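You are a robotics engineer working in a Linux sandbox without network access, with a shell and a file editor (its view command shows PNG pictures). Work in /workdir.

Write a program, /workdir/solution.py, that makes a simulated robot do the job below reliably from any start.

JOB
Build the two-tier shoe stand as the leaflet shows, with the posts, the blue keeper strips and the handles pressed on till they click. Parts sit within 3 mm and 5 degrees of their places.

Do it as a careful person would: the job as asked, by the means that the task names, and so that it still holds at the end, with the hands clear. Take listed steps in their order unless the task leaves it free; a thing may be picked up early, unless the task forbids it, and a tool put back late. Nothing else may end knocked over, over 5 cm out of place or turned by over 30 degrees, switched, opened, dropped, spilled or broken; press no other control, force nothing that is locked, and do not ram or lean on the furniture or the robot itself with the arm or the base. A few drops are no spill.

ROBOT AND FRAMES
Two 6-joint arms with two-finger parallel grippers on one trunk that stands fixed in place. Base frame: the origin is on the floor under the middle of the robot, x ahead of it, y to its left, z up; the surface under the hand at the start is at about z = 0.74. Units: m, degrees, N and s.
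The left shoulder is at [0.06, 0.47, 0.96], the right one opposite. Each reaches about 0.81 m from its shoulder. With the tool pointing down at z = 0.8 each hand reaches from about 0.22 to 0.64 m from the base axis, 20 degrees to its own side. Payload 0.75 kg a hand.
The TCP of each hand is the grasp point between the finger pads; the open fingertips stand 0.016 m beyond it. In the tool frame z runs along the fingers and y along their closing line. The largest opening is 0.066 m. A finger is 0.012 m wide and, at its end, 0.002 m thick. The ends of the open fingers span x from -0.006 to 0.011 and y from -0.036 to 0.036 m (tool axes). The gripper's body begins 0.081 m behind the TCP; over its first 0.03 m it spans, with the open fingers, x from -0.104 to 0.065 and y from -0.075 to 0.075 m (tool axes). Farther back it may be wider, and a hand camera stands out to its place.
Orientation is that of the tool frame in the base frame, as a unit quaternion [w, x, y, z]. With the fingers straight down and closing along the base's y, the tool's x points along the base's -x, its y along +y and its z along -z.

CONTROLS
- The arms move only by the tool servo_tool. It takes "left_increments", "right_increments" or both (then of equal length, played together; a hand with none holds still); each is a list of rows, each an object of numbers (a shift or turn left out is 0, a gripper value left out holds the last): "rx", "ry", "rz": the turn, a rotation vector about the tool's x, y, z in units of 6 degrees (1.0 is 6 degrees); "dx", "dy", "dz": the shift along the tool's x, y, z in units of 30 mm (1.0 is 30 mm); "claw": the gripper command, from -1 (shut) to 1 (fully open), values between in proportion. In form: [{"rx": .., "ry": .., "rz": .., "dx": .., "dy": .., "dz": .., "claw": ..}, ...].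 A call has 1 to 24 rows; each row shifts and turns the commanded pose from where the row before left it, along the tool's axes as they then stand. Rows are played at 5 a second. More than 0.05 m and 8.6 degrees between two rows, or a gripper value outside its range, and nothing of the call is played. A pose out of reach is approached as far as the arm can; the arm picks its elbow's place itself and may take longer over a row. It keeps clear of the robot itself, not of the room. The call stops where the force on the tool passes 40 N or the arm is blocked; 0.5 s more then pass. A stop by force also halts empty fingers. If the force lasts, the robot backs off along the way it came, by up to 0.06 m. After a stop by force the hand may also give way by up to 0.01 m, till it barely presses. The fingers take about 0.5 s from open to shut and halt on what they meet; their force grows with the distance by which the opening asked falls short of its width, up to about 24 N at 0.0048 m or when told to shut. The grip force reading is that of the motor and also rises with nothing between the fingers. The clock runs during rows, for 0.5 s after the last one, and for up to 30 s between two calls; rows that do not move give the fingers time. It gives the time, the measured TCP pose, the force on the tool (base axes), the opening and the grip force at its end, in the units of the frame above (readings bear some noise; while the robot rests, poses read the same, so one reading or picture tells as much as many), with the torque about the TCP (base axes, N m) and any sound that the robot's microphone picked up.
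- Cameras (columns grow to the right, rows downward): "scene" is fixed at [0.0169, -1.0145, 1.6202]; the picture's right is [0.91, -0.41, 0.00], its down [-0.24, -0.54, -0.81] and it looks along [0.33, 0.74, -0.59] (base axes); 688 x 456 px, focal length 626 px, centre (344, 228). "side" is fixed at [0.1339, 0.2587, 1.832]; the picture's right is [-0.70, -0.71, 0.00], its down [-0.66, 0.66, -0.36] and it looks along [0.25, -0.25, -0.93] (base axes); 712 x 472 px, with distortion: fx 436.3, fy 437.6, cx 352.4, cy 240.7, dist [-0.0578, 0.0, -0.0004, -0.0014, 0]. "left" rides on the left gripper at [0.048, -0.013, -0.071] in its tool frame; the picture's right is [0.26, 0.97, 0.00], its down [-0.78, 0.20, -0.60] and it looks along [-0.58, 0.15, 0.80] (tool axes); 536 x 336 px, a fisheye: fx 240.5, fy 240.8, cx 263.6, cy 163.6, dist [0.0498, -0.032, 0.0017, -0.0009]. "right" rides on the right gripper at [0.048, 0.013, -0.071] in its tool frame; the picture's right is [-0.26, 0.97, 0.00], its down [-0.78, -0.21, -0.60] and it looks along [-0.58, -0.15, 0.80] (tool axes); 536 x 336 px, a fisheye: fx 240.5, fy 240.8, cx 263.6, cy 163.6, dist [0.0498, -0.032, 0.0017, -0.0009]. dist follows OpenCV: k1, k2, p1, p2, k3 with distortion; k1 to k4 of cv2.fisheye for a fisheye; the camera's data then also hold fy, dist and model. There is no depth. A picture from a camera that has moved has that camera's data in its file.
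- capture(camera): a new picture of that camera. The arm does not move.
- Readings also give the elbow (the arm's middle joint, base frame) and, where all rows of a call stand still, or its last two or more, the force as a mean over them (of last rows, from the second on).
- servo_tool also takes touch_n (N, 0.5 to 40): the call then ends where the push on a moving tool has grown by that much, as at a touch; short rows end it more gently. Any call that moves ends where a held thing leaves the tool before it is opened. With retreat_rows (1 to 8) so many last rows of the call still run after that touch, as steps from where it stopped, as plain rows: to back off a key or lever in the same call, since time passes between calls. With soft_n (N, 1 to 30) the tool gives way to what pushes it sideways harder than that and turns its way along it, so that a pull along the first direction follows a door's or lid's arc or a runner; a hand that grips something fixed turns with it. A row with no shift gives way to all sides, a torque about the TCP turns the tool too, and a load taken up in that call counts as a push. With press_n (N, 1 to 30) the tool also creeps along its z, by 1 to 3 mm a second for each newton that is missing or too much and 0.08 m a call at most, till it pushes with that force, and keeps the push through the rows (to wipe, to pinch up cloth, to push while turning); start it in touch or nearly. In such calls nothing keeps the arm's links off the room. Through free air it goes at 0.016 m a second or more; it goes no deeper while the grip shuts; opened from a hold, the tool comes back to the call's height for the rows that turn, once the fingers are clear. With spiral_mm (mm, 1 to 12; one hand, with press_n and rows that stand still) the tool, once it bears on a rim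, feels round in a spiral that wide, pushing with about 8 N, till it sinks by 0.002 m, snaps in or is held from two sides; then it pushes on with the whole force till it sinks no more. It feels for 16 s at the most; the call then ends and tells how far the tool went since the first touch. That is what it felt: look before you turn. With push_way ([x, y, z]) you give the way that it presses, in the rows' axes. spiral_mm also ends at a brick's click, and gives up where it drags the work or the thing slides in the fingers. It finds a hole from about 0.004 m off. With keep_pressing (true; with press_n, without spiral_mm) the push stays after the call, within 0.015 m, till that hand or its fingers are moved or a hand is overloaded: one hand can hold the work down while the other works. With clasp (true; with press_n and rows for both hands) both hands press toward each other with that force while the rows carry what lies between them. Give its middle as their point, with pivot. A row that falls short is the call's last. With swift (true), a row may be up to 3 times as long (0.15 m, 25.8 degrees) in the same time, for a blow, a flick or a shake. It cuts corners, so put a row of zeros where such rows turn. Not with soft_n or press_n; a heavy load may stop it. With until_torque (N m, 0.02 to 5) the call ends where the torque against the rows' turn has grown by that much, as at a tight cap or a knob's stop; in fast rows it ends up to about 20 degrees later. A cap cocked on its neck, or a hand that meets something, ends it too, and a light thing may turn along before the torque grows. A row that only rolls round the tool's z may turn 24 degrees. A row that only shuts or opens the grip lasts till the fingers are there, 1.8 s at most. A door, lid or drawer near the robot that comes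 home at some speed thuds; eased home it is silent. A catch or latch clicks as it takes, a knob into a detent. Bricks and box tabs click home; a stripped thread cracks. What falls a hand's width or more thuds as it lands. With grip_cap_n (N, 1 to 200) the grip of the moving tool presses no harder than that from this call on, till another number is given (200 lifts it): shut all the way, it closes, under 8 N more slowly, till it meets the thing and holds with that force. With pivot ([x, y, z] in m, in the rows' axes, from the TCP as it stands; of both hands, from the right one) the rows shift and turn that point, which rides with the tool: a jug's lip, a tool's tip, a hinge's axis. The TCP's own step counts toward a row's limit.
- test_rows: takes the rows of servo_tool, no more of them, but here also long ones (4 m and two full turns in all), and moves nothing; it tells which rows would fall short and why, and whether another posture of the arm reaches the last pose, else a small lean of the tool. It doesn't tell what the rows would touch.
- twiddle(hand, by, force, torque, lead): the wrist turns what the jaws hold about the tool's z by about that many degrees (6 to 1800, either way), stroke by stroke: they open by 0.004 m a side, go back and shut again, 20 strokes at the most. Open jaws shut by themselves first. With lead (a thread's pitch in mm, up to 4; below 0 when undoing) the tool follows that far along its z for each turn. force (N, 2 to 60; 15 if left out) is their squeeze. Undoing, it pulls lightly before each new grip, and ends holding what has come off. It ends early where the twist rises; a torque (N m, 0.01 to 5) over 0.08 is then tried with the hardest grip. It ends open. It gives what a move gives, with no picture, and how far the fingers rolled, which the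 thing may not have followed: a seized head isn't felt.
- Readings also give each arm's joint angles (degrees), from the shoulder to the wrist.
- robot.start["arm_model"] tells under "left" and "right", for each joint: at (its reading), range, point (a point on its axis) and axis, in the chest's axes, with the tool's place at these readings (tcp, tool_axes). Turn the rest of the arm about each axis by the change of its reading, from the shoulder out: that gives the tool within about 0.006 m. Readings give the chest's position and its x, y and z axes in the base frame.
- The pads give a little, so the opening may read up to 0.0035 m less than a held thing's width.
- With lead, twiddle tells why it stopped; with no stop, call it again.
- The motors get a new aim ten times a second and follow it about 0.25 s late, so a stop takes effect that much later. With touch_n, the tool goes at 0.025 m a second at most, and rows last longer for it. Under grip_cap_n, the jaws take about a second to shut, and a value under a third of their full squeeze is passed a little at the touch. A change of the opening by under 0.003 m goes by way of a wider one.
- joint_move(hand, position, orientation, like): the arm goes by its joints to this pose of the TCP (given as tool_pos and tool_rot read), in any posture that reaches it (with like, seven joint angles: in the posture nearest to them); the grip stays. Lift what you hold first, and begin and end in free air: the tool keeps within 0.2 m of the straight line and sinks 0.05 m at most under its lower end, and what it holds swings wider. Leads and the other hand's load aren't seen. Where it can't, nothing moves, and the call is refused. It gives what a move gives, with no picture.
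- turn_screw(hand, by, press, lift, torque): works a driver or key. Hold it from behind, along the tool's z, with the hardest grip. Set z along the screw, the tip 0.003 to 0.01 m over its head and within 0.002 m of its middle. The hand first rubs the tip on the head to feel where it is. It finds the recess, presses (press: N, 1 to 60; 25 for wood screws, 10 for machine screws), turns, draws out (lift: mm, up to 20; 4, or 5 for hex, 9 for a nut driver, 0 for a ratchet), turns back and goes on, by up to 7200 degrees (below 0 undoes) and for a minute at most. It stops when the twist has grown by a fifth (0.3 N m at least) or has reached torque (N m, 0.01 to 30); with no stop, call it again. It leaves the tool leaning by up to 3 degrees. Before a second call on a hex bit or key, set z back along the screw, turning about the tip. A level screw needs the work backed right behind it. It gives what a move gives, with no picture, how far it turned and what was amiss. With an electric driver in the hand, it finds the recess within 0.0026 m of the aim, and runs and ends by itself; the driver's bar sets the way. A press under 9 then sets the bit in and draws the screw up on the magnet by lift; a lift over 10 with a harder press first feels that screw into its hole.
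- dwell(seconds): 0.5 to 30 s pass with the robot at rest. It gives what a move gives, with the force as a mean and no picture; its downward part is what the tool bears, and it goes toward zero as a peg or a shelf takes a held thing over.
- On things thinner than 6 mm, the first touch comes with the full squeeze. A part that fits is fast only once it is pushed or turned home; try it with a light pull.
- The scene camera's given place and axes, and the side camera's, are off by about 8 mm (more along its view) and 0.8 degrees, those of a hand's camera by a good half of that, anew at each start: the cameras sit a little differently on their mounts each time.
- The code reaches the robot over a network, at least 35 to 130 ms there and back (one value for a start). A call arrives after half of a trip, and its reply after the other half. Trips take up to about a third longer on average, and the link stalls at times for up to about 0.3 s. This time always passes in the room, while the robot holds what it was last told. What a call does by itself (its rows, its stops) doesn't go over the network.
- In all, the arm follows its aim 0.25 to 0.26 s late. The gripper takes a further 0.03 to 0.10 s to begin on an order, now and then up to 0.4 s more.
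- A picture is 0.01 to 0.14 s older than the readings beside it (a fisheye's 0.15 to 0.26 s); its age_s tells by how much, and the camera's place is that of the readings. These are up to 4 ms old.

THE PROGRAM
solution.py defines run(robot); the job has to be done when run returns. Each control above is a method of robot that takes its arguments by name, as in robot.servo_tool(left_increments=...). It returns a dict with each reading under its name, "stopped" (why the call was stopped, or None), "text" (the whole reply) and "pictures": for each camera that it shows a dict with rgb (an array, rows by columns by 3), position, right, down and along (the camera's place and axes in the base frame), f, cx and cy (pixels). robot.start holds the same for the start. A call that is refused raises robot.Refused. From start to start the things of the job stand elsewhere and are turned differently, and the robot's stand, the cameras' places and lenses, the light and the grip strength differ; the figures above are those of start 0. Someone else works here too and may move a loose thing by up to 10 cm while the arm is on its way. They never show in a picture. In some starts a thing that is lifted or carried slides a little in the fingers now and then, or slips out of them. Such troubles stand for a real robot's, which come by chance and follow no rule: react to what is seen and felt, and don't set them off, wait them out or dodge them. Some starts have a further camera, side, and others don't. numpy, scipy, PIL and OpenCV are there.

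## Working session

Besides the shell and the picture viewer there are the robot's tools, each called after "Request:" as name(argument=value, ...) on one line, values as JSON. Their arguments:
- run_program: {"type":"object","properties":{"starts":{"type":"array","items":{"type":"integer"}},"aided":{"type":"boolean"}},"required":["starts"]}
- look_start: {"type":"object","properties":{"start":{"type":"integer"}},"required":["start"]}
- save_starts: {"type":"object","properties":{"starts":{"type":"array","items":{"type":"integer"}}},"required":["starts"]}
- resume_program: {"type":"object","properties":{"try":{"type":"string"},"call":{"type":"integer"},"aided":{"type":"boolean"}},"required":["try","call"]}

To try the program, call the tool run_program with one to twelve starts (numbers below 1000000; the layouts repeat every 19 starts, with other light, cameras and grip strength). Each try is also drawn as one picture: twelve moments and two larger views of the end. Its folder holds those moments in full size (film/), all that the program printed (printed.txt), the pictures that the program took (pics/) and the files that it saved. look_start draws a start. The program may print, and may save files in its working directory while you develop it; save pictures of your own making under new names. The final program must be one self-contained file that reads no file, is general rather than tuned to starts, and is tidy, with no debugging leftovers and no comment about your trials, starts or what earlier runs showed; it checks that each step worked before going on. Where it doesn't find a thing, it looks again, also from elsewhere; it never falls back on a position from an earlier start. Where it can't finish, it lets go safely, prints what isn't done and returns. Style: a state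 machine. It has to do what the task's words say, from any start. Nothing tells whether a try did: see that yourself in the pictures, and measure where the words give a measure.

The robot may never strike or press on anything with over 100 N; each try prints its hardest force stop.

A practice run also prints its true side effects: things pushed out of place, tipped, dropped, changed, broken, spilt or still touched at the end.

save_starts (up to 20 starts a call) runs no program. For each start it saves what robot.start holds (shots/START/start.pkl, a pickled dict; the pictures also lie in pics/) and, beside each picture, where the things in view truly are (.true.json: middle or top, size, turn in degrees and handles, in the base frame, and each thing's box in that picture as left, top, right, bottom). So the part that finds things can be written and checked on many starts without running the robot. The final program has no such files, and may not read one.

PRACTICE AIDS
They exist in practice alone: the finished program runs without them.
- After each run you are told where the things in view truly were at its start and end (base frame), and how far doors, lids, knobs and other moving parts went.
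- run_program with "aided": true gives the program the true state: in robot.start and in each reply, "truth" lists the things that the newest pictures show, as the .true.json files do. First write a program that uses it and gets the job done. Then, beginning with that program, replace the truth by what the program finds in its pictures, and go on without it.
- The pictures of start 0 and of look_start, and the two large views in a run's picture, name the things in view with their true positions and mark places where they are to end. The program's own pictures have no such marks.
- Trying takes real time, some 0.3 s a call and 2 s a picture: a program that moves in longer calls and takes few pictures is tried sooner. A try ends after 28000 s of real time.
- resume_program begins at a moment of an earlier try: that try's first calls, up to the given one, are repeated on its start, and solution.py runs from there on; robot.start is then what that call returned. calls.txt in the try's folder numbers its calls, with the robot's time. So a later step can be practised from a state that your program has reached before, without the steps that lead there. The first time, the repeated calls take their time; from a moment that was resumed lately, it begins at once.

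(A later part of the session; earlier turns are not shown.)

Request:
run_program(starts=[75,57,58,62,74,78,79,80,82,83])

```text
start 75: the program ran to its end; ended at 1576 s after 790 calls; force stops 0; side effects: none; picture: runs/011_start75/film.png
truly, at the start (base frame, m): stand base frame middle [0.534, 0.047, 0.759], turned -88.0 degrees; steel rod middle [0.469, 0.468, 0.757], turned 0.0 degrees; steel rod middle [0.469, 0.437, 0.757], turned 0.0 degrees; steel rod middle [0.47, 0.406, 0.757], turned 0.0 degrees; steel rod middle [0.47, 0.375, 0.757], turned 0.0 degrees; steel rod middle [0.47, 0.344, 0.757], turned 0.0 degrees; steel rod middle [0.47, 0.313, 0.757], turned 0.0 degrees; steel rod middle [0.47, 0.282, 0.757], turned 0.0 degrees; steel rod middle [0.47, 0.251, 0.757], turned 0.0 degrees; notched side bar middle [0.633, -0.17, 0.754], turned -93.0 degrees; notched side bar middle [0.552, -0.238, 0.754], turned -98.0 degrees; corner post middle [0.307, -0.212, 0.838], turned 98.0 degrees; corner post middle [0.315, -0.267, 0.838], turned 98.0 degrees; corner post middle [0.323, -0.321, 0.838], turned 98.0 degrees; corner post middle [0.331, -0.375, 0.838], turned 98.0 degrees; arched handle middle [0.507, -0.306, 0.789], turned -88.0 degrees
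truly, at the end (base frame, m): stand base frame middle [0.538, 0.047, 0.759], turned -88.0 degrees; steel rod middle [0.591, 0.049, 0.911], turned 92.0 degrees; steel rod middle [0.555, 0.048, 0.911], turned 92.0 degrees; steel rod middle [0.52, 0.048, 0.911], turned 92.0 degrees; steel rod middle [0.483, 0.045, 0.911], turned 92.0 degrees; steel rod middle [0.483, 0.046, 0.765], turned 92.0 degrees; steel rod middle [0.519, 0.048, 0.765], turned 92.0 degrees; steel rod middle [0.555, 0.049, 0.765], turned 92.0 degrees; steel rod middle [0.592, 0.049, 0.765], turned 92.0 degrees; notched side bar middle [0.542, -0.108, 0.91], turned -88.0 degrees; notched side bar middle [0.532, 0.202, 0.91], turned 92.0 degrees; corner post middle [0.622, 0.205, 0.85], turned 80.0 degrees; corner post middle [0.453, -0.111, 0.85], turned -101.0 degrees; corner post middle [0.442, 0.199, 0.85], turned 30.0 degrees; corner post middle [0.633, -0.105, 0.85], turned -80.0 degrees; arched handle middle [0.532, 0.202, 0.972], turned 92.0 degrees
Setback: the lower rod 1 does not sit fast in its place
Setback: the lower rod 2 does not sit fast in its place
Setback: the lower rod 3 does not sit fast in its place
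Setback: the left arm was stopped in row 11 (left hand): the held thing left the tool; the commanded pose is now the measured one
Setback: the right arm was stopped in row 10 (right hand): the held thing left the tool; the commanded pose is now the measured one
The shoe stand is built.
real 2568 s, cpu 376 s

start 57: the program ran to its end; ended at 1110 s after 584 calls; force stops 0; side effects: none; picture: runs/011_start57/film.png
truly, at the start (base frame, m): stand base frame middle [0.525, 0.042, 0.759], turned -87.0 degrees; steel rod middle [0.474, 0.483, 0.757], turned 2.0 degrees; steel rod middle [0.475, 0.452, 0.757], turned 2.0 degrees; steel rod middle [0.476, 0.421, 0.757], turned 2.0 degrees; steel rod middle [0.477, 0.39, 0.757], turned 2.0 degrees; steel rod middle [0.478, 0.359, 0.757], turned 2.0 degrees; steel rod middle [0.479, 0.328, 0.757], turned 2.0 degrees; steel rod middle [0.48, 0.297, 0.757], turned 2.0 degrees; steel rod middle [0.481, 0.266, 0.757], turned 2.0 degrees; notched side bar middle [0.504, -0.18, 0.754], turned -96.0 degrees; notched side bar middle [0.53, -0.245, 0.754], turned -90.0 degrees; corner post middle [0.322, -0.164, 0.838], turned 87.0 degrees; corner post middle [0.319, -0.219, 0.838], turned 87.0 degrees; corner post middle [0.316, -0.274, 0.838], turned 87.0 degrees; corner post middle [0.313, -0.328, 0.838], turned 87.0 degrees; arched handle middle [0.608, -0.31, 0.789], turned -97.0 degrees
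truly, at the end (base frame, m): stand base frame middle [0.524, 0.042, 0.759], turned -87.0 degrees; steel rod middle [0.471, 0.038, 0.765], turned 93.0 degrees; steel rod middle [0.579, 0.046, 0.911], turned 93.0 degrees; steel rod middle [0.543, 0.044, 0.911], turned 93.0 degrees; steel rod middle [0.47, 0.039, 0.911], turned 93.0 degrees; steel rod middle [0.506, 0.04, 0.911], turned 93.0 degrees; steel rod middle [0.506, 0.041, 0.765], turned 93.0 degrees; steel rod middle [0.543, 0.043, 0.765], turned 93.0 degrees; steel rod middle [0.578, 0.044, 0.765], turned 93.0 degrees; notched side bar middle [0.515, 0.197, 0.91], turned 94.0 degrees; notched side bar middle [0.534, -0.113, 0.91], turned -86.0 degrees; corner post middle [0.605, 0.202, 0.85], turned 91.0 degrees; corner post middle [0.444, -0.118, 0.85], turned -149.0 degrees; corner post middle [0.425, 0.191, 0.85], turned -9.0 degrees; corner post middle [0.624, -0.107, 0.85], turned -89.0 degrees; arched handle middle [0.515, 0.197, 0.972], turned 93.0 degrees
The shoe stand is built.
real 1929 s, cpu 209 s

start 58: the program ran to its end; ended at 1201 s after 639 calls; force stops 0; side effects: none; picture: runs/011_start58/film.png
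truly, at the start (base frame, m): stand base frame middle [0.529, 0.062, 0.759], turned -86.0 degrees; steel rod middle [0.472, 0.498, 0.757], turned 1.0 degrees; steel rod middle [0.473, 0.467, 0.757], turned 1.0 degrees; steel rod middle [0.473, 0.436, 0.757], turned 1.0 degrees; steel rod middle [0.474, 0.405, 0.757], turned 1.0 degrees; steel rod middle [0.474, 0.374, 0.757], turned 1.0 degrees; steel rod middle [0.475, 0.343, 0.757], turned 1.0 degrees; steel rod middle [0.475, 0.312, 0.757], turned 1.0 degrees; steel rod middle [0.476, 0.281, 0.757], turned 1.0 degrees; notched side bar middle [0.557, -0.182, 0.754], turned -78.0 degrees; notched side bar middle [0.517, -0.251, 0.754], turned 95.0 degrees; corner post middle [0.318, -0.207, 0.838], turned 102.0 degrees; corner post middle [0.33, -0.26, 0.838], turned 102.0 degrees; corner post middle [0.342, -0.314, 0.838], turned 102.0 degrees; corner post middle [0.354, -0.368, 0.838], turned 102.0 degrees; arched handle middle [0.537, -0.325, 0.789], turned -89.0 degrees
truly, at the end (base frame, m): stand base frame middle [0.528, 0.064, 0.759], turned -86.0 degrees; steel rod middle [0.473, 0.061, 0.765], turned 94.0 degrees; steel rod middle [0.582, 0.066, 0.911], turned 94.0 degrees; steel rod middle [0.51, 0.062, 0.911], turned 94.0 degrees; steel rod middle [0.474, 0.059, 0.911], turned 94.0 degrees; steel rod middle [0.546, 0.065, 0.911], turned 94.0 degrees; steel rod middle [0.509, 0.064, 0.765], turned 94.0 degrees; steel rod middle [0.545, 0.066, 0.765], turned 94.0 degrees; steel rod middle [0.582, 0.067, 0.765], turned 94.0 degrees; notched side bar middle [0.518, 0.218, 0.91], turned 94.0 degrees; notched side bar middle [0.538, -0.091, 0.91], turned -86.0 degrees; corner post middle [0.607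, 0.225, 0.85], turned -153.0 degrees; corner post middle [0.448, -0.097, 0.85], turned -90.0 degrees; corner post middle [0.428, 0.213, 0.85], turned 30.0 degrees; corner post middle [0.628, -0.085, 0.85], turned -73.0 degrees; arched handle middle [0.538, -0.091, 0.972], turned -86.0 degrees
Setback: the lower rod 3 does not sit fast in its place
The shoe stand is built.
real 2077 s, cpu 236 s

start 62: the program ran to its end; ended at 1152 s after 607 calls; force stops 0; side effects: none; picture: runs/011_start62/film.png
truly, at the start (base frame, m): stand base frame middle [0.508, 0.039, 0.759], turned -93.0 degrees; steel rod middle [0.46, 0.499, 0.757], turned 2.0 degrees; steel rod middle [0.461, 0.468, 0.757], turned 2.0 degrees; steel rod middle [0.462, 0.437, 0.757], turned 2.0 degrees; steel rod middle [0.463, 0.406, 0.757], turned 2.0 degrees; steel rod middle [0.463, 0.375, 0.757], turned 2.0 degrees; steel rod middle [0.464, 0.344, 0.757], turned 2.0 degrees; steel rod middle [0.465, 0.313, 0.757], turned 2.0 degrees; steel rod middle [0.466, 0.282, 0.757], turned 2.0 degrees; notched side bar middle [0.525, -0.174, 0.754], turned 85.0 degrees; notched side bar middle [0.508, -0.24, 0.754], turned -99.0 degrees; corner post middle [0.355, -0.221, 0.838], turned 79.0 degrees; corner post middle [0.344, -0.275, 0.838], turned 79.0 degrees; corner post middle [0.334, -0.329, 0.838], turned 79.0 degrees; corner post middle [0.324, -0.383, 0.838], turned 79.0 degrees; arched handle middle [0.528, -0.322, 0.789], turned -88.0 degrees
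truly, at the end (base frame, m): stand base frame middle [0.508, 0.04, 0.759], turned -93.0 degrees; steel rod middle [0.49, 0.041, 0.765], turned 87.0 degrees; steel rod middle [0.454, 0.043, 0.765], turned 87.0 degrees; steel rod middle [0.526, 0.038, 0.911], turned 87.0 degrees; steel rod middle [0.489, 0.04, 0.911], turned 87.0 degrees; steel rod middle [0.454, 0.041, 0.911], turned 87.0 degrees; steel rod middle [0.562, 0.036, 0.911], turned 87.0 degrees; steel rod middle [0.526, 0.039, 0.765], turned 87.0 degrees; steel rod middle [0.562, 0.036, 0.765], turned 87.0 degrees; notched side bar middle [0.5, -0.115, 0.91], turned -93.0 degrees; notched side bar middle [0.516, 0.195, 0.91], turned 87.0 degrees; corner post middle [0.606, 0.19, 0.85], turned 77.0 degrees; corner post middle [0.41, -0.111, 0.85], turned 156.0 degrees; corner post middle [0.426, 0.199, 0.85], turned 33.0 degrees; corner post middle [0.59, -0.12, 0.85], turned -23.0 degrees; arched handle middle [0.5, -0.115, 0.972], turned -93.0 degrees
Setback: the keeper strip has been moved
The shoe stand is built.
real 1974 s, cpu 224 s

start 74: the program ran to its end; ended at 1240 s after 642 calls; force stops 0; side effects: none; picture: runs/011_start74/film.png
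truly, at the start (base frame, m): stand base frame middle [0.525, 0.046, 0.759], turned -81.0 degrees; steel rod middle [0.437, 0.49, 0.757], turned 2.0 degrees; steel rod middle [0.439, 0.459, 0.757], turned 2.0 degrees; steel rod middle [0.44, 0.428, 0.757], turned 2.0 degrees; steel rod middle [0.441, 0.397, 0.757], turned 2.0 degrees; steel rod middle [0.442, 0.366, 0.757], turned 2.0 degrees; steel rod middle [0.443, 0.335, 0.757], turned 2.0 degrees; steel rod middle [0.444, 0.304, 0.757], turned 2.0 degrees; steel rod middle [0.445, 0.273, 0.757], turned 2.0 degrees; notched side bar middle [0.472, -0.176, 0.754], turned -91.0 degrees; notched side bar middle [0.576, -0.228, 0.754], turned -88.0 degrees; corner post middle [0.298, -0.209, 0.838], turned 99.0 degrees; corner post middle [0.307, -0.264, 0.838], turned 99.0 degrees; corner post middle [0.315, -0.318, 0.838], turned 99.0 degrees; corner post middle [0.323, -0.373, 0.838], turned 99.0 degrees; arched handle middle [0.522, -0.3, 0.789], turned -96.0 degrees
truly, at the end (base frame, m): stand base frame middle [0.525, 0.045, 0.759], turned -81.0 degrees; steel rod middle [0.506, 0.043, 0.765], turned 99.0 degrees; steel rod middle [0.577, 0.054, 0.911], turned 99.0 degrees; steel rod middle [0.542, 0.049, 0.911], turned 99.0 degrees; steel rod middle [0.506, 0.042, 0.911], turned 99.0 degrees; steel rod middle [0.471, 0.036, 0.911], turned -81.0 degrees; steel rod middle [0.471, 0.038, 0.765], turned 99.0 degrees; steel rod middle [0.542, 0.048, 0.765], turned 99.0 degrees; steel rod middle [0.578, 0.054, 0.765], turned 99.0 degrees; notched side bar middle [0.501, 0.199, 0.91], turned 99.0 degrees; notched side bar middle [0.548, -0.108, 0.91], turned -81.0 degrees; corner post middle [0.59, 0.212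, 0.85], turned -172.0 degrees; corner post middle [0.459, -0.121, 0.85], turned -157.0 degrees; corner post middle [0.412, 0.185, 0.85], turned 3.0 degrees; corner post middle [0.637, -0.094, 0.85], turned -72.0 degrees; arched handle middle [0.548, -0.108, 0.972], turned -81.0 degrees
Setback: the side bar has been moved
The shoe stand is built.
real 2071 s, cpu 233 s

start 78: the program ran to its end; ended at 1464 s after 791 calls; force stops 0; side effects: none; picture: runs/011_start78/film.png
truly, at the start (base frame, m): stand base frame middle [0.486, 0.052, 0.759], turned -90.0 degrees; steel rod middle [0.499, 0.482, 0.757], turned -4.0 degrees; steel rod middle [0.497, 0.451, 0.757], turned -4.0 degrees; steel rod middle [0.494, 0.42, 0.757], turned -4.0 degrees; steel rod middle [0.492, 0.39, 0.757], turned -4.0 degrees; steel rod middle [0.49, 0.359, 0.757], turned -4.0 degrees; steel rod middle [0.487, 0.328, 0.757], turned -4.0 degrees; steel rod middle [0.485, 0.297, 0.757], turned -4.0 degrees; steel rod middle [0.482, 0.266, 0.757], turned -4.0 degrees; notched side bar middle [0.521, -0.423, 0.754], turned 86.0 degrees; notched side bar middle [0.545, -0.209, 0.754], turned 82.0 degrees; corner post middle [0.308, -0.15, 0.838], turned 95.0 degrees; corner post middle [0.313, -0.205, 0.838], turned 95.0 degrees; corner post middle [0.317, -0.259, 0.838], turned 95.0 degrees; corner post middle [0.322, -0.314, 0.838], turned 95.0 degrees; arched handle middle [0.524, -0.288, 0.789], turned -93.0 degrees
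truly, at the end (base frame, m): stand base frame middle [0.484, 0.061, 0.759], turned -92.0 degrees; steel rod middle [0.429, 0.062, 0.765], turned -92.0 degrees; steel rod middle [0.502, 0.061, 0.911], turned -92.0 degrees; steel rod middle [0.466, 0.061, 0.911], turned 88.0 degrees; steel rod middle [0.429, 0.063, 0.911], turned 88.0 degrees; steel rod middle [0.538, 0.059, 0.911], turned 88.0 degrees; steel rod middle [0.465, 0.061, 0.765], turned 88.0 degrees; steel rod middle [0.501, 0.06, 0.765], turned 88.0 degrees; steel rod middle [0.538, 0.058, 0.765], turned -92.0 degrees; notched side bar middle [0.478, -0.094, 0.91], turned -92.0 degrees; notched side bar middle [0.488, 0.216, 0.91], turned 88.0 degrees; corner post middle [0.579, 0.213, 0.85], turned 133.0 degrees; corner post middle [0.568, -0.097, 0.85], turned -128.0 degrees; corner post middle [0.388, -0.091, 0.85], turned -167.0 degrees; corner post middle [0.399, 0.219, 0.85], turned 13.0 degrees; arched handle middle [0.488, 0.216, 0.972], turned 88.0 degrees
Setback: the lower left keeper strip does not go in
Setback: the lower left keeper strip does not sit fast in its place
Setback: the base frame is not where it was expected
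Setback: the base frame is not where it was expected
Setback: the left arm finds no free way
Setback: the left arm finds no free way
Setback: the left arm finds no free way
The shoe stand is built.
real 2615 s, cpu 322 s

start 79: the program ran to its end; ended at 1153 s after 620 calls; force stops 0; side effects: none; picture: runs/011_start79/film.png
truly, at the start (base frame, m): stand base frame middle [0.543, 0.001, 0.759], turned -90.0 degrees; steel rod middle [0.521, 0.425, 0.757], turned -1.0 degrees; steel rod middle [0.521, 0.394, 0.757], turned -1.0 degrees; steel rod middle [0.52, 0.363, 0.757], turned -1.0 degrees; steel rod middle [0.519, 0.332, 0.757], turned -1.0 degrees; steel rod middle [0.519, 0.301, 0.757], turned -1.0 degrees; steel rod middle [0.518, 0.27, 0.757], turned -1.0 degrees; steel rod middle [0.517, 0.239, 0.757], turned -1.0 degrees; steel rod middle [0.517, 0.208, 0.757], turned -1.0 degrees; notched side bar middle [0.523, -0.201, 0.754], turned -87.0 degrees; notched side bar middle [0.569, -0.288, 0.754], turned -100.0 degrees; corner post middle [0.367, -0.278, 0.838], turned 99.0 degrees; corner post middle [0.375, -0.333, 0.838], turned 99.0 degrees; corner post middle [0.383, -0.387, 0.838], turned 99.0 degrees; corner post middle [0.391, -0.441, 0.838], turned 99.0 degrees; arched handle middle [0.541, -0.365, 0.789], turned -95.0 degrees
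truly, at the end (base frame, m): stand base frame middle [0.543, 0.002, 0.759], turned -90.0 degrees; steel rod middle [0.596, 0.002, 0.911], turned 90.0 degrees; steel rod middle [0.56, 0.002, 0.911], turned -90.0 degrees; steel rod middle [0.525, 0.002, 0.911], turned 90.0 degrees; steel rod middle [0.489, 0.002, 0.911], turned 90.0 degrees; steel rod middle [0.488, 0.002, 0.765], turned -90.0 degrees; steel rod middle [0.525, 0.002, 0.765], turned -90.0 degrees; steel rod middle [0.561, 0.003, 0.765], turned -90.0 degrees; steel rod middle [0.597, 0.001, 0.765], turned -90.0 degrees; notched side bar middle [0.543, 0.157, 0.91], turned 90.0 degrees; notched side bar middle [0.543, -0.153, 0.91], turned -90.0 degrees; corner post middle [0.453, 0.157, 0.85], turned -141.0 degrees; corner post middle [0.453, -0.153, 0.85], turned -42.0 degrees; corner post middle [0.633, -0.153, 0.85], turned -20.0 degrees; corner post middle [0.633, 0.157, 0.85], turned 179.0 degrees; arched handle middle [0.543, 0.157, 0.972], turned 90.0 degrees
The shoe stand is built.
real 2043 s, cpu 209 s

start 80: the program ran to its end; ended at 1125 s after 619 calls; force stops 0; side effects: none; picture: runs/011_start80/film.png
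truly, at the start (base frame, m): stand base frame middle [0.509, 0.176, 0.759], turned -86.0 degrees; steel rod middle [0.462, 0.599, 0.757], turned 0.0 degrees; steel rod middle [0.462, 0.568, 0.757], turned 0.0 degrees; steel rod middle [0.463, 0.537, 0.757], turned 0.0 degrees; steel rod middle [0.463, 0.506, 0.757], turned 0.0 degrees; steel rod middle [0.463, 0.475, 0.757], turned 0.0 degrees; steel rod middle [0.463, 0.444, 0.757], turned 0.0 degrees; steel rod middle [0.463, 0.413, 0.757], turned 0.0 degrees; steel rod middle [0.464, 0.382, 0.757], turned 0.0 degrees; notched side bar middle [0.563, -0.057, 0.754], turned -107.0 degrees; notched side bar middle [0.499, -0.155, 0.754], turned -87.0 degrees; corner post middle [0.347, -0.114, 0.838], turned 83.0 degrees; corner post middle [0.34, -0.168, 0.838], turned 83.0 degrees; corner post middle [0.333, -0.223, 0.838], turned 83.0 degrees; corner post middle [0.326, -0.277, 0.838], turned 83.0 degrees; arched handle middle [0.546, -0.217, 0.789], turned -93.0 degrees
truly, at the end (base frame, m): stand base frame middle [0.508, 0.175, 0.759], turned -86.0 degrees; steel rod middle [0.455, 0.172, 0.765], turned 94.0 degrees; steel rod middle [0.526, 0.176, 0.911], turned 94.0 degrees; steel rod middle [0.49, 0.173, 0.911], turned -86.0 degrees; steel rod middle [0.454, 0.172, 0.911], turned -86.0 degrees; steel rod middle [0.562, 0.179, 0.911], turned 94.0 degrees; steel rod middle [0.49, 0.175, 0.765], turned 94.0 degrees; steel rod middle [0.526, 0.177, 0.765], turned -86.0 degrees; steel rod middle [0.562, 0.179, 0.765], turned 94.0 degrees; notched side bar middle [0.497, 0.33, 0.91], turned 94.0 degrees; notched side bar middle [0.52, 0.02, 0.91], turned -86.0 degrees; corner post middle [0.587, 0.337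, 0.85], turned 130.0 degrees; corner post middle [0.61, 0.027, 0.85], turned 128.0 degrees; corner post middle [0.407, 0.323, 0.85], turned -109.0 degrees; corner post middle [0.43, 0.014, 0.85], turned -113.0 degrees; arched handle middle [0.52, 0.02, 0.972], turned -86.0 degrees
The shoe stand is built.
real 2000 s, cpu 207 s

start 82: the program ran to its end; ended at 1239 s after 677 calls; force stops 0; side effects: none; picture: runs/011_start82/film.png
truly, at the start (base frame, m): stand base frame middle [0.571, 0.15, 0.759], turned -81.0 degrees; steel rod middle [0.494, 0.588, 0.757], turned -2.0 degrees; steel rod middle [0.493, 0.557, 0.757], turned -2.0 degrees; steel rod middle [0.492, 0.526, 0.757], turned -2.0 degrees; steel rod middle [0.491, 0.495, 0.757], turned -2.0 degrees; steel rod middle [0.49, 0.464, 0.757], turned -2.0 degrees; steel rod middle [0.489, 0.433, 0.757], turned -2.0 degrees; steel rod middle [0.489, 0.402, 0.757], turned -2.0 degrees; steel rod middle [0.488, 0.371, 0.757], turned -2.0 degrees; notched side bar middle [0.571, -0.078, 0.754], turned -90.0 degrees; notched side bar middle [0.641, -0.149, 0.754], turned -94.0 degrees; corner post middle [0.386, -0.075, 0.838], turned 89.0 degrees; corner post middle [0.384, -0.13, 0.838], turned 89.0 degrees; corner post middle [0.383, -0.185, 0.838], turned 89.0 degrees; corner post middle [0.382, -0.24, 0.838], turned 89.0 degrees; arched handle middle [0.598, -0.221, 0.789], turned -91.0 degrees
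truly, at the end (base frame, m): stand base frame middle [0.571, 0.15, 0.759], turned -81.0 degrees; steel rod middle [0.518, 0.142, 0.765], turned 99.0 degrees; steel rod middle [0.625, 0.158, 0.911], turned 99.0 degrees; steel rod middle [0.589, 0.153, 0.911], turned -81.0 degrees; steel rod middle [0.553, 0.148, 0.911], turned 99.0 degrees; steel rod middle [0.518, 0.141, 0.911], turned 99.0 degrees; steel rod middle [0.553, 0.148, 0.765], turned 99.0 degrees; steel rod middle [0.589, 0.153, 0.765], turned 99.0 degrees; steel rod middle [0.625, 0.158, 0.765], turned 99.0 degrees; notched side bar middle [0.547, 0.304, 0.91], turned 99.0 degrees; notched side bar middle [0.596, -0.003, 0.91], turned -81.0 degrees; corner post middle [0.636, 0.318, 0.85], turned 138.0 degrees; corner post middle [0.684, 0.011, 0.85], turned 141.0 degrees; corner post middle [0.458, 0.289, 0.85], turned -2.0 degrees; corner post middle [0.507, -0.017, 0.85], turned -122.0 degrees; arched handle middle [0.598, -0.221, 0.789], turned -91.0 degrees
Setback: the right hand met something on its way to the keeper strip
Setback: the right hand met something on its way to the keeper strip
Setback: the right hand met something on its way to the keeper strip
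Setback: the keeper strip has been moved
Setback: the right hand met something on its way to the keeper strip
Setback: the keeper strip has been moved
Setback: the right hand met something on its way to the keeper strip
Setback: the left hand met something on its way to the keeper strip
Not done: upper right keeper strip, upper left keeper strip, left handle, right handle
real 2026 s, cpu 248 s

start 83: the program ran to its end; ended at 1153 s after 600 calls; force stops 0; side effects: none; picture: runs/011_start83/film.png
truly, at the start (base frame, m): stand base frame middle [0.533, 0.106, 0.759], turned -86.0 degrees; steel rod middle [0.47, 0.544, 0.757], turned -3.0 degrees; steel rod middle [0.468, 0.513, 0.757], turned -3.0 degrees; steel rod middle [0.466, 0.482, 0.757], turned -3.0 degrees; steel rod middle [0.465, 0.451, 0.757], turned -3.0 degrees; steel rod middle [0.463, 0.421, 0.757], turned -3.0 degrees; steel rod middle [0.461, 0.39, 0.757], turned -3.0 degrees; steel rod middle [0.459, 0.359, 0.757], turned -3.0 degrees; steel rod middle [0.458, 0.328, 0.757], turned -3.0 degrees; notched side bar middle [0.521, -0.118, 0.754], turned -103.0 degrees; notched side bar middle [0.511, -0.191, 0.754], turned -90.0 degrees; corner post middle [0.346, -0.175, 0.838], turned 85.0 degrees; corner post middle [0.341, -0.23, 0.838], turned 85.0 degrees; corner post middle [0.336, -0.285, 0.838], turned 85.0 degrees; corner post middle [0.331, -0.339, 0.838], turned 85.0 degrees; arched handle middle [0.5, -0.24, 0.789], turned -94.0 degrees
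truly, at the end (base frame, m): stand base frame middle [0.533, 0.106, 0.759], turned -86.0 degrees; steel rod middle [0.479, 0.102, 0.765], turned 94.0 degrees; steel rod middle [0.587, 0.109, 0.911], turned 94.0 degrees; steel rod middle [0.551, 0.107, 0.911], turned -86.0 degrees; steel rod middle [0.479, 0.103, 0.911], turned 94.0 degrees; steel rod middle [0.515, 0.104, 0.911], turned 94.0 degrees; steel rod middle [0.516, 0.106, 0.765], turned 94.0 degrees; steel rod middle [0.551, 0.108, 0.765], turned 94.0 degrees; steel rod middle [0.588, 0.11, 0.765], turned 94.0 degrees; notched side bar middle [0.522, 0.261, 0.91], turned 94.0 degrees; notched side bar middle [0.544, -0.049, 0.91], turned -86.0 degrees; corner post middle [0.612, 0.267, 0.85], turned -172.0 degrees; corner post middle [0.432, 0.254, 0.85], turned -132.0 degrees; corner post middle [0.455, -0.055, 0.85], turned -32.0 degrees; corner post middle [0.634, -0.042, 0.85], turned -73.0 degrees; arched handle middle [0.544, -0.049, 0.972], turned -86.0 degrees
The shoe stand is built.
real 1991 s, cpu 215 s
```

```bash
cd /workdir; cat dev/tr.sh dev/sum.py dev/ov.py; grep -n "SLOT upper right keeper" runs/011_start82/trace.txt | head -1; awk '/SLOT upper right keeper/{f=1} f' runs/011_start82/trace.txt | grep -v "route\|stock" | cut -c1-200 | head -90
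```

```text
# usage: tr.sh run [from call] [to call]
awk -v a=${2:-36} -v b=${3:-99999} '$1>=a && $1<=b' /workdir/runs/$1/trace.txt | grep -vE "stock|STATE (plan|clear_the|onward|press|release)|route|candidate|score|sightings|plan cost|STATE (choose|pick|carry|align|insert)" | sed 's/  */ /g; s/\[ /[/g; s/ \]/]/g' | if [ -z "$V" ]; then sed "s/ | .*//"; else cat; fi | cut -c1-${4:-230}
import sys,re,glob
# per-slot digest: L=lowered height, P=press newtons:height, *=snap, !=pop, ==final offset, R=recover
for p in sorted(glob.glob('/workdir/runs/%s*'%sys.argv[1].replace('_','_start')),key=lambda p:int(p.split('start')[1])):
    out=[];last=None;rel=False
    for l in open(p+'/trace.txt'):
        w=l.split()
        if len(w)<3: continue
        num=lambda s:[float(x) for x in re.findall(r'-?[\d.]+',s)]
        if w[2]=='SLOT' and w[3:]!=last: last=w[3:];out.append(' | '+''.join(x[0] for x in w[3:] if x not in('keeper','side')))
        elif w[2]=='lowered': out.append('L%.0f'%num(l.split('lowered')[1])[2])
        elif w[2]=='pressed': n=num(l.split('pressed')[1]);out.append('P%.0f:%.0f'%(n[0],n[3]))
        elif w[2]=='heard': out.append(''.join({'snap':'*','pop':'!'}.get(x,'('+x+')') for x in re.findall('[a-z]+',l.split('heard')[1])))
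        elif w[2]=='STATE':
            rel=w[3]=='release'
            if w[3] in('recover','hand_over','set_aside'): out.append({'recover':'R@'+w[0],'hand_over':'H','set_aside':'A'}[w[3]])
        elif w[2]=='pegs' and rel:
            n=num(l.split('pegs')[1]);m=max(map(abs,n))
            if m>1.6: out.append('=%.1f'%m)
    print(p.split('/')[-1],' '.join(out))
import sys,cv2,numpy as np
# ov.py run:obs ... -> v/m.png
tiles=[]
for a in sys.argv[1:]:
    r,os_=a.split(':')
    for o in os_.split(','):
        half=o[-1] if o[-1] in 'lr' else '';o=o.rstrip('lr')
        im=cv2.imread(f'/workdir/runs/{r[:3]}_start{r[4:]}/o{int(o):03d}.jpg')
        for k in range(im.shape[1]//1072):
            if half and 'lr'[k]!=half: continue
            t=im[:,k*1072:(k+1)*1072].copy();cv2.putText(t,f'{r}:{o}',(5,30),0,1,(0,255,255),2);tiles.append(cv2.resize(t,None,fx=.72,fy=.72,interpolation=cv2.INTER_AREA))
if len(tiles)%2 and len(tiles)>1: tiles.append(tiles[0]*0)
cv2.imwrite('/workdir/v/m.png',np.vstack([np.hstack(tiles[i:i+2]) for i in range(0,len(tiles),2)]))
556: 501  918 SLOT upper right keeper strip
 501  918 SLOT upper right keeper strip
 501  918 STATE clear_the_way
 501  918 STATE plan
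 501  918 plan cost 4.09
 501  918 stages r(21,11 l45^) r(21,11 l45^)
 501  918 STATE pick
 504  924 obs 68 strip 111:1.00 | strip -0.5 -0.0 -0.0 -0.2 0.1 0.1 | view 0.1 -0.0 0.0 0.0 -0.0 -0.0
 506  928 reached [ 8.1  3.4 18.4]
 507  929 reached [ 7.9  3.7 18.7]
 507  929 STATE recover
 510  934 STATE look_again
 525  956 known 21
 525  956 STATE choose
 525  956 SLOT upper right keeper strip
 525  956 STATE clear_the_way
 525  956 STATE plan
 525  956 plan cost 3.8
 525  956 stages r(21,11 l45^) r(21,11 l45^)
 525  956 STATE pick
 528  962 obs 69 strip 119:1.00 | strip -0.7 0.8 -0.1 -0.1 -0.1 0.1 | view 0.1 -0.1 0.2 0.0 -0.0 -0.0
 530  966 reached [ 7.9  2.5 18.2]
 531  968 reached [ 8.   3.1 18.3]
 531  968 STATE recover
 534  972 STATE look_again
 549  997 known 21
 549  997 STATE choose
 549  997 SLOT upper right keeper strip
 549  997 STATE clear_the_way
 549  997 STATE plan
 549  997 plan cost 6.66
 549  997 stages r(21,11 l45^) r(21,11 l45^)
 549  997 STATE pick
 552 1006 obs 70 strip 112:0.97 | strip -0.2 0.6 -0.1 -0.1 -0.2 0.0 | view 0.0 -0.1 0.2 0.0 0.0 -0.0
 554 1010 reached [ 9.   3.1 18.5]
 555 1012 reached [ 8.6  3.2 18.4]
 555 1012 STATE recover
 558 1016 STATE look_again
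 573 1037 known 21
 573 1037 STATE choose
 573 1037 SLOT upper right keeper strip
 573 1037 STATE clear_the_way
 573 1037 STATE plan
 573 1037 plan cost 7.89
 573 1037 stages r(21,11 l45v) r(21,11 l45v)
 573 1037 STATE pick
 577 1053 obs 71 strip 59:0.50 | strip -0.5 -1.2 -0.2 0.1 0.1 -0.0 | view 0.1 0.1 0.5 0.0 -0.0 -0.0
 577 1053 STATE recover
 577 1053 STATE look_again
 592 1077 known 21
 592 1077 STATE choose
 592 1077 SLOT upper right keeper strip
 592 1077 STATE clear_the_way
 592 1077 STATE plan
 592 1077 plan cost 6.96
 592 1077 stages r(21,11 l45^) r(21,11 l45^)
 592 1077 STATE pick
 596 1088 obs 72 strip 121:1.00 | strip -0.3 0.4 -0.5 -0.0 -0.2 -0.1 | view 0.0 -0.0 0.9 0.0 0.0 -0.0
 598 1092 reached [ 9.5  3.6 19.1]
 599 1094 reached [ 9.1  3.8 19. ]
 599 1094 STATE recover
 602 1098 STATE look_again
 618 1124 known 21
 618 1124 STATE choose
 618 1124 SLOT upper right keeper strip
 618 1124 STATE clear_the_way
 618 1124 STATE plan
 618 1124 plan cost 10.84
 618 1124 stages r(39,11 l45v) r(39,11 l45v)
 618 1124 STATE pick
 621 1133 obs 73 strip 46:0.40 | strip 0.1 -0.2 -0.1 0.1 -0.2 0.1 | view -0.0 0.0 0.2 0.0 0.0 0.0
 621 1133 STATE recover
 621 1133 STATE look_again
 636 1161 known 21
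 636 1161 STATE choose
 636 1161 SLOT upper right keeper strip
 636 1161 STATE clear_the_way
 636 1161 STATE plan
 636 1161 plan cost 11.5
 636 1161 stages r(21,11 l45^) r(21,11 l45^)
 636 1161 STATE pick
 639 1170 obs 74 strip 114:0.99 | strip -0.3 1.3 -0.5 -0.0 -0.3 0.1 | view 0.0 -0.1 1.0 0.0 0.0 -0.0
 641 1174 reached [ 8.6  4.3 17.9]
 642 1175 reached [ 8.3  4.6 19.1]
 642 1175 STATE recover
 645 1180 STATE look_again
 660 1205 known 21
 660 1205 STATE choose
 660 1205 SLOT upper right keeper strip
 660 1205 STATE clear_the_way
 660 1205 STATE plan
```

View /workdir/runs/011_start82/film.png

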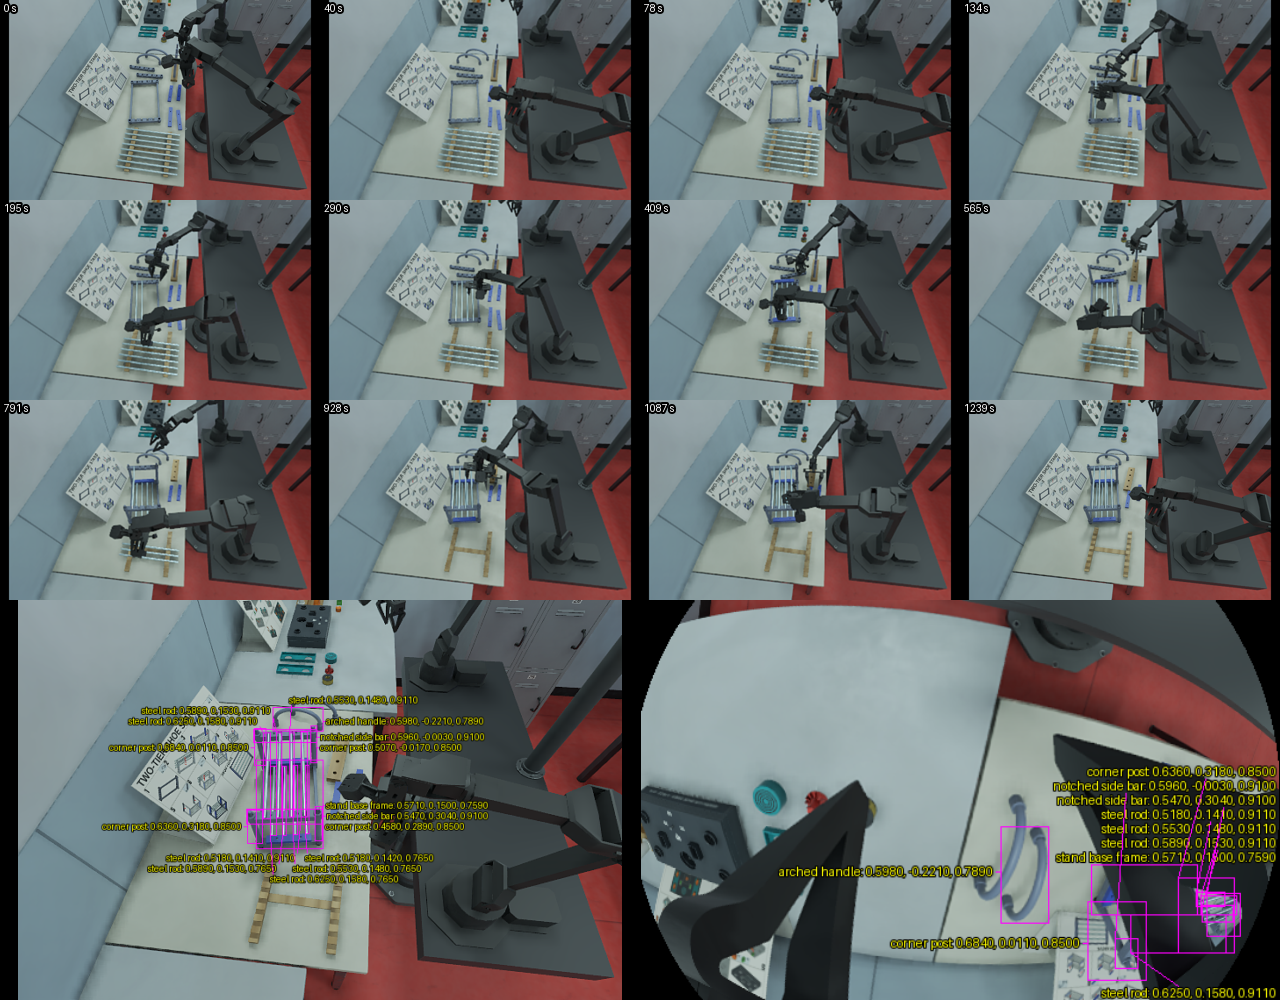

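```bash
cd /workdir; python3 dev/ov.py 011_82:68,71,73,75; awk '$1>=660' runs/011_start82/trace.txt | grep -v "route\|stock" | cut -c1-200 | head -30; python3 dev/sum.py 011 | cut -c1-1200
```

```text
 660 1205 known 21
 660 1205 STATE choose
 660 1205 SLOT upper right keeper strip
 660 1205 STATE clear_the_way
 660 1205 STATE plan
 660 1205 plan cost 14.05
 660 1205 stages l(59,12 l15v) l(59,12 l15v) r(-3,10 l60^) r(-3,10 l60^)
 660 1205 STATE pick
 666 1220 obs 75 strip 78:0.57 | strip 0.7 -0.5 0.2 0.0 0.1 -0.1 | view -0.1 0.1 -0.4 -0.0 0.0 0.0
 668 1224 reached [-0.3 -3.8 10.4]
 669 1225 reached [ 0.6 -4.2 10.5]
 669 1225 STATE finish
011_start57  | lr1 L1  | lr2 L0 =1.8  | lr3 L1  | lr4 L1  | lrs L1 * P5:0  | lls L7 P3:7 L1 * P5:-0  | flp L8 * P5:-0  | frp L7 * P5:0  | nlp L8 *  | nrp L7 * P5:1  | lb H L34  | rb L33  | ur1 L2 P2:-1  | ur2 L2 P2:-0  | ur3 L1  | ur4 L1  | urs L4 * P3:0  | uls L1 * P5:-0  | lh H L7 * P5:-0  | rh L8 * P5:0
011_start58  | lr1 L5 P3:5 L1  | lr2 L1 =1.9  | lr3 L1 =3.2 R@123 L2 P2:2 P5:2 P9:2 L0  | lr4 L0  | lrs L1 * P5:-0  | lls L1 * P5:-1  | flp L7 *  | frp L8 *  | nlp L4 * P5:0  | nrp L8 *  | lb H L33  | rb L30  | ur1 L-0  | ur2 L-1 =2.3  | ur3 L2 P2:-0  | ur4 L-0  | urs L1 * P5:-1  | uls * L-0  | lh H L7 * P5:-1  | rh L5 * P5:-1
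011_start62  | lr1 L1 =1.8  | lr2 L0 =1.7  | lr3 L0  | lr4 L1  | lrs * L1  | lls L0 * P5:-1  | flp L8 * P5:-0  | frp L8 * P5:1  | nlp L7 * P5:-0  | nrp L7 * P5:1  | lb H L33  | rb L46 P3:30  | ur1 L3 P3:1  | ur2 L-0 =2.5  | ur3 L1 =1.8  | ur4 L-0  | urs R@468 L0 * P5:-1  | uls * L-0  | lh H L7 * P5:-0  | rh L5 * P5:-0
011_start74  | lr1 L1  | lr2 L8 P3:-0  | lr3 L0  | lr4 L6 P3:6 L6 P3:4 L2 P2:0 =2.1  | lrs L7 P3:6 L7 P3:7 L1 * P5:-0  | lls L0 P5:-1 * P10:-1  | flp L8 * P5:0  | frp L9 * P5:0  | nlp L5 * P5:-0  | nrp L7 * P5:1  | lb R@333 H L33  | rb L34  | ur1 L2 P2:-2  | ur2 L2 P2:-0  | ur3 L-0  | ur4 L0  | urs L6 * P3:-0  | uls * L-0  | lh H L8 * P5:-0  | rh L8 * P5:0
011_start75  | lr1 L3 P2:-1 =5.2 R@75 L3 P2:-0 =1.9  | lr2 L3 P3:-0 =3.3 R@139 L4 P3:0 =1.9  | lr3 L0 =3.2 R@199 L0  | lr4 R@246 L1  | lrs L1 * P5:0  | lls L1 * P5:-1  | flp L8 * P5:0  | frp L7 * P5:-0  | nlp L8 * P5:-0  | nrp L7 * P5:1  | lb H R@467 H L33  | rb L33  | ur1 L5 P3:4 L-0  | ur2 L1  | ur3 L1  | ur4 L1  | urs L6 * P3:-0  | uls * L-1  | lh H L7 * P5:-1  | rh L8 * P5:-0
011_start78  | lr1 L3 P2:0  | lr2 L-0  | lr3 L1 =2.2  | lr4 L1  | lrs L1 * P5:-0  | lls L0 P5:-0 P10:-0 P16:-0 L1 P5:0 P10:-0 P16:-0 L0 P5:0 P10:0 P16:0 L1 P5:0 P10:0 P16:0 L6 P3:-0 P5:0 P10:-0 P16:0 L7 P3:7 R@230 L0 * P5:-0 ! R@262 * R@290 R@311 ! * L1  | flp L7 * P5:1  | frp L9 * P5:1  | nlp L8 *  | nrp L7 *  | lb H R@465 H R@482 H R@499 H L41 P3:30  | rb L34  | ur1 L0 =2.5  | ur2 L0  | ur3 L1  | ur4 L1 =1.9  | urs * L0  | uls L0 * P5:-1  | lh H L7 * P5:-1  | rh L6 * P5:-0
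011_start79  | lr1 L10 P3:6 L7 P3:5 L0  | lr2 L6 P3:6 L4 P3:0  | lr3 L6 P3:6 L2 P2:1  | lr4 L0 =1.9  | lrs * L0  | lls L0 * P5:-1  | flp H L8 * P5:-0  | frp L8 * P5:2  | nlp L9 * P5:1  | nrp L10 * P5:0  | lb H L32  | rb L32  | ur1 L-2  | ur2 L1 =2.6  | ur3 L0  | ur4 L-0 =4.3  | urs L1 * P5:-1  | uls * L-0  | lh H L7 * P5:-0  | rh L10 * P5:-0
011_start80  | lr1 L1  | lr2 L1 =1.7  | lr3 L1 =1.8  | lr4 L1 =2.8  | lrs L6 P3:-0 P5:-0 P10:-0 * P16:-0  | lls L1 * P5:-0  | flp A L8 * P5:1  | frp L9 * P5:1  | nlp L7 *  | nrp L7 * P5:1  | lb H L34  | rb L33  | ur1 L1  | ur2 L2 P2:2 P5:2 P9:2 L2 P2:2  | ur3 L1  | ur4 L-2 =2.0  | urs L1 * P5:-0  | uls L6 P3:3 * L-1  | lh H L8 * P5:-1  | rh L10 * P5:-0
011_start82  | lr1 L1  | lr2 L1  | lr3 L1  | lr4 L2 P2:1  | lrs H L0 * P5:-1  | lls L1 * P5:-0  | flp A L8 * P5:2  | frp L9 * P5:-1  | nlp L7 *  | nrp L8 * P5:1  | lb H L33  | rb L32  | ur1 L1  | ur2 L-0  | ur3 L0  | ur4 L1  | urs R@507 R@531 R@555 R@577 R@599 R@621 R@642
011_start83  | lr1 L1  | lr2 L0  | lr3 L1  | lr4 L0 =1.8  | lrs L6 * P3:-0  | lls L1 * P5:-0  | flp L7 * P5:1  | frp L7 * P5:0  | nlp L7 * P5:0  | nrp L8 * P5:1  | lb H L44 P3:30  | rb A L30  | ur1 L0  | ur2 L-0  | ur3 L0  | ur4 L0  | urs * L-0  | uls * L-1  | lh H L16 P3:4 * P5:-1  | rh L8 * P5:-0
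```

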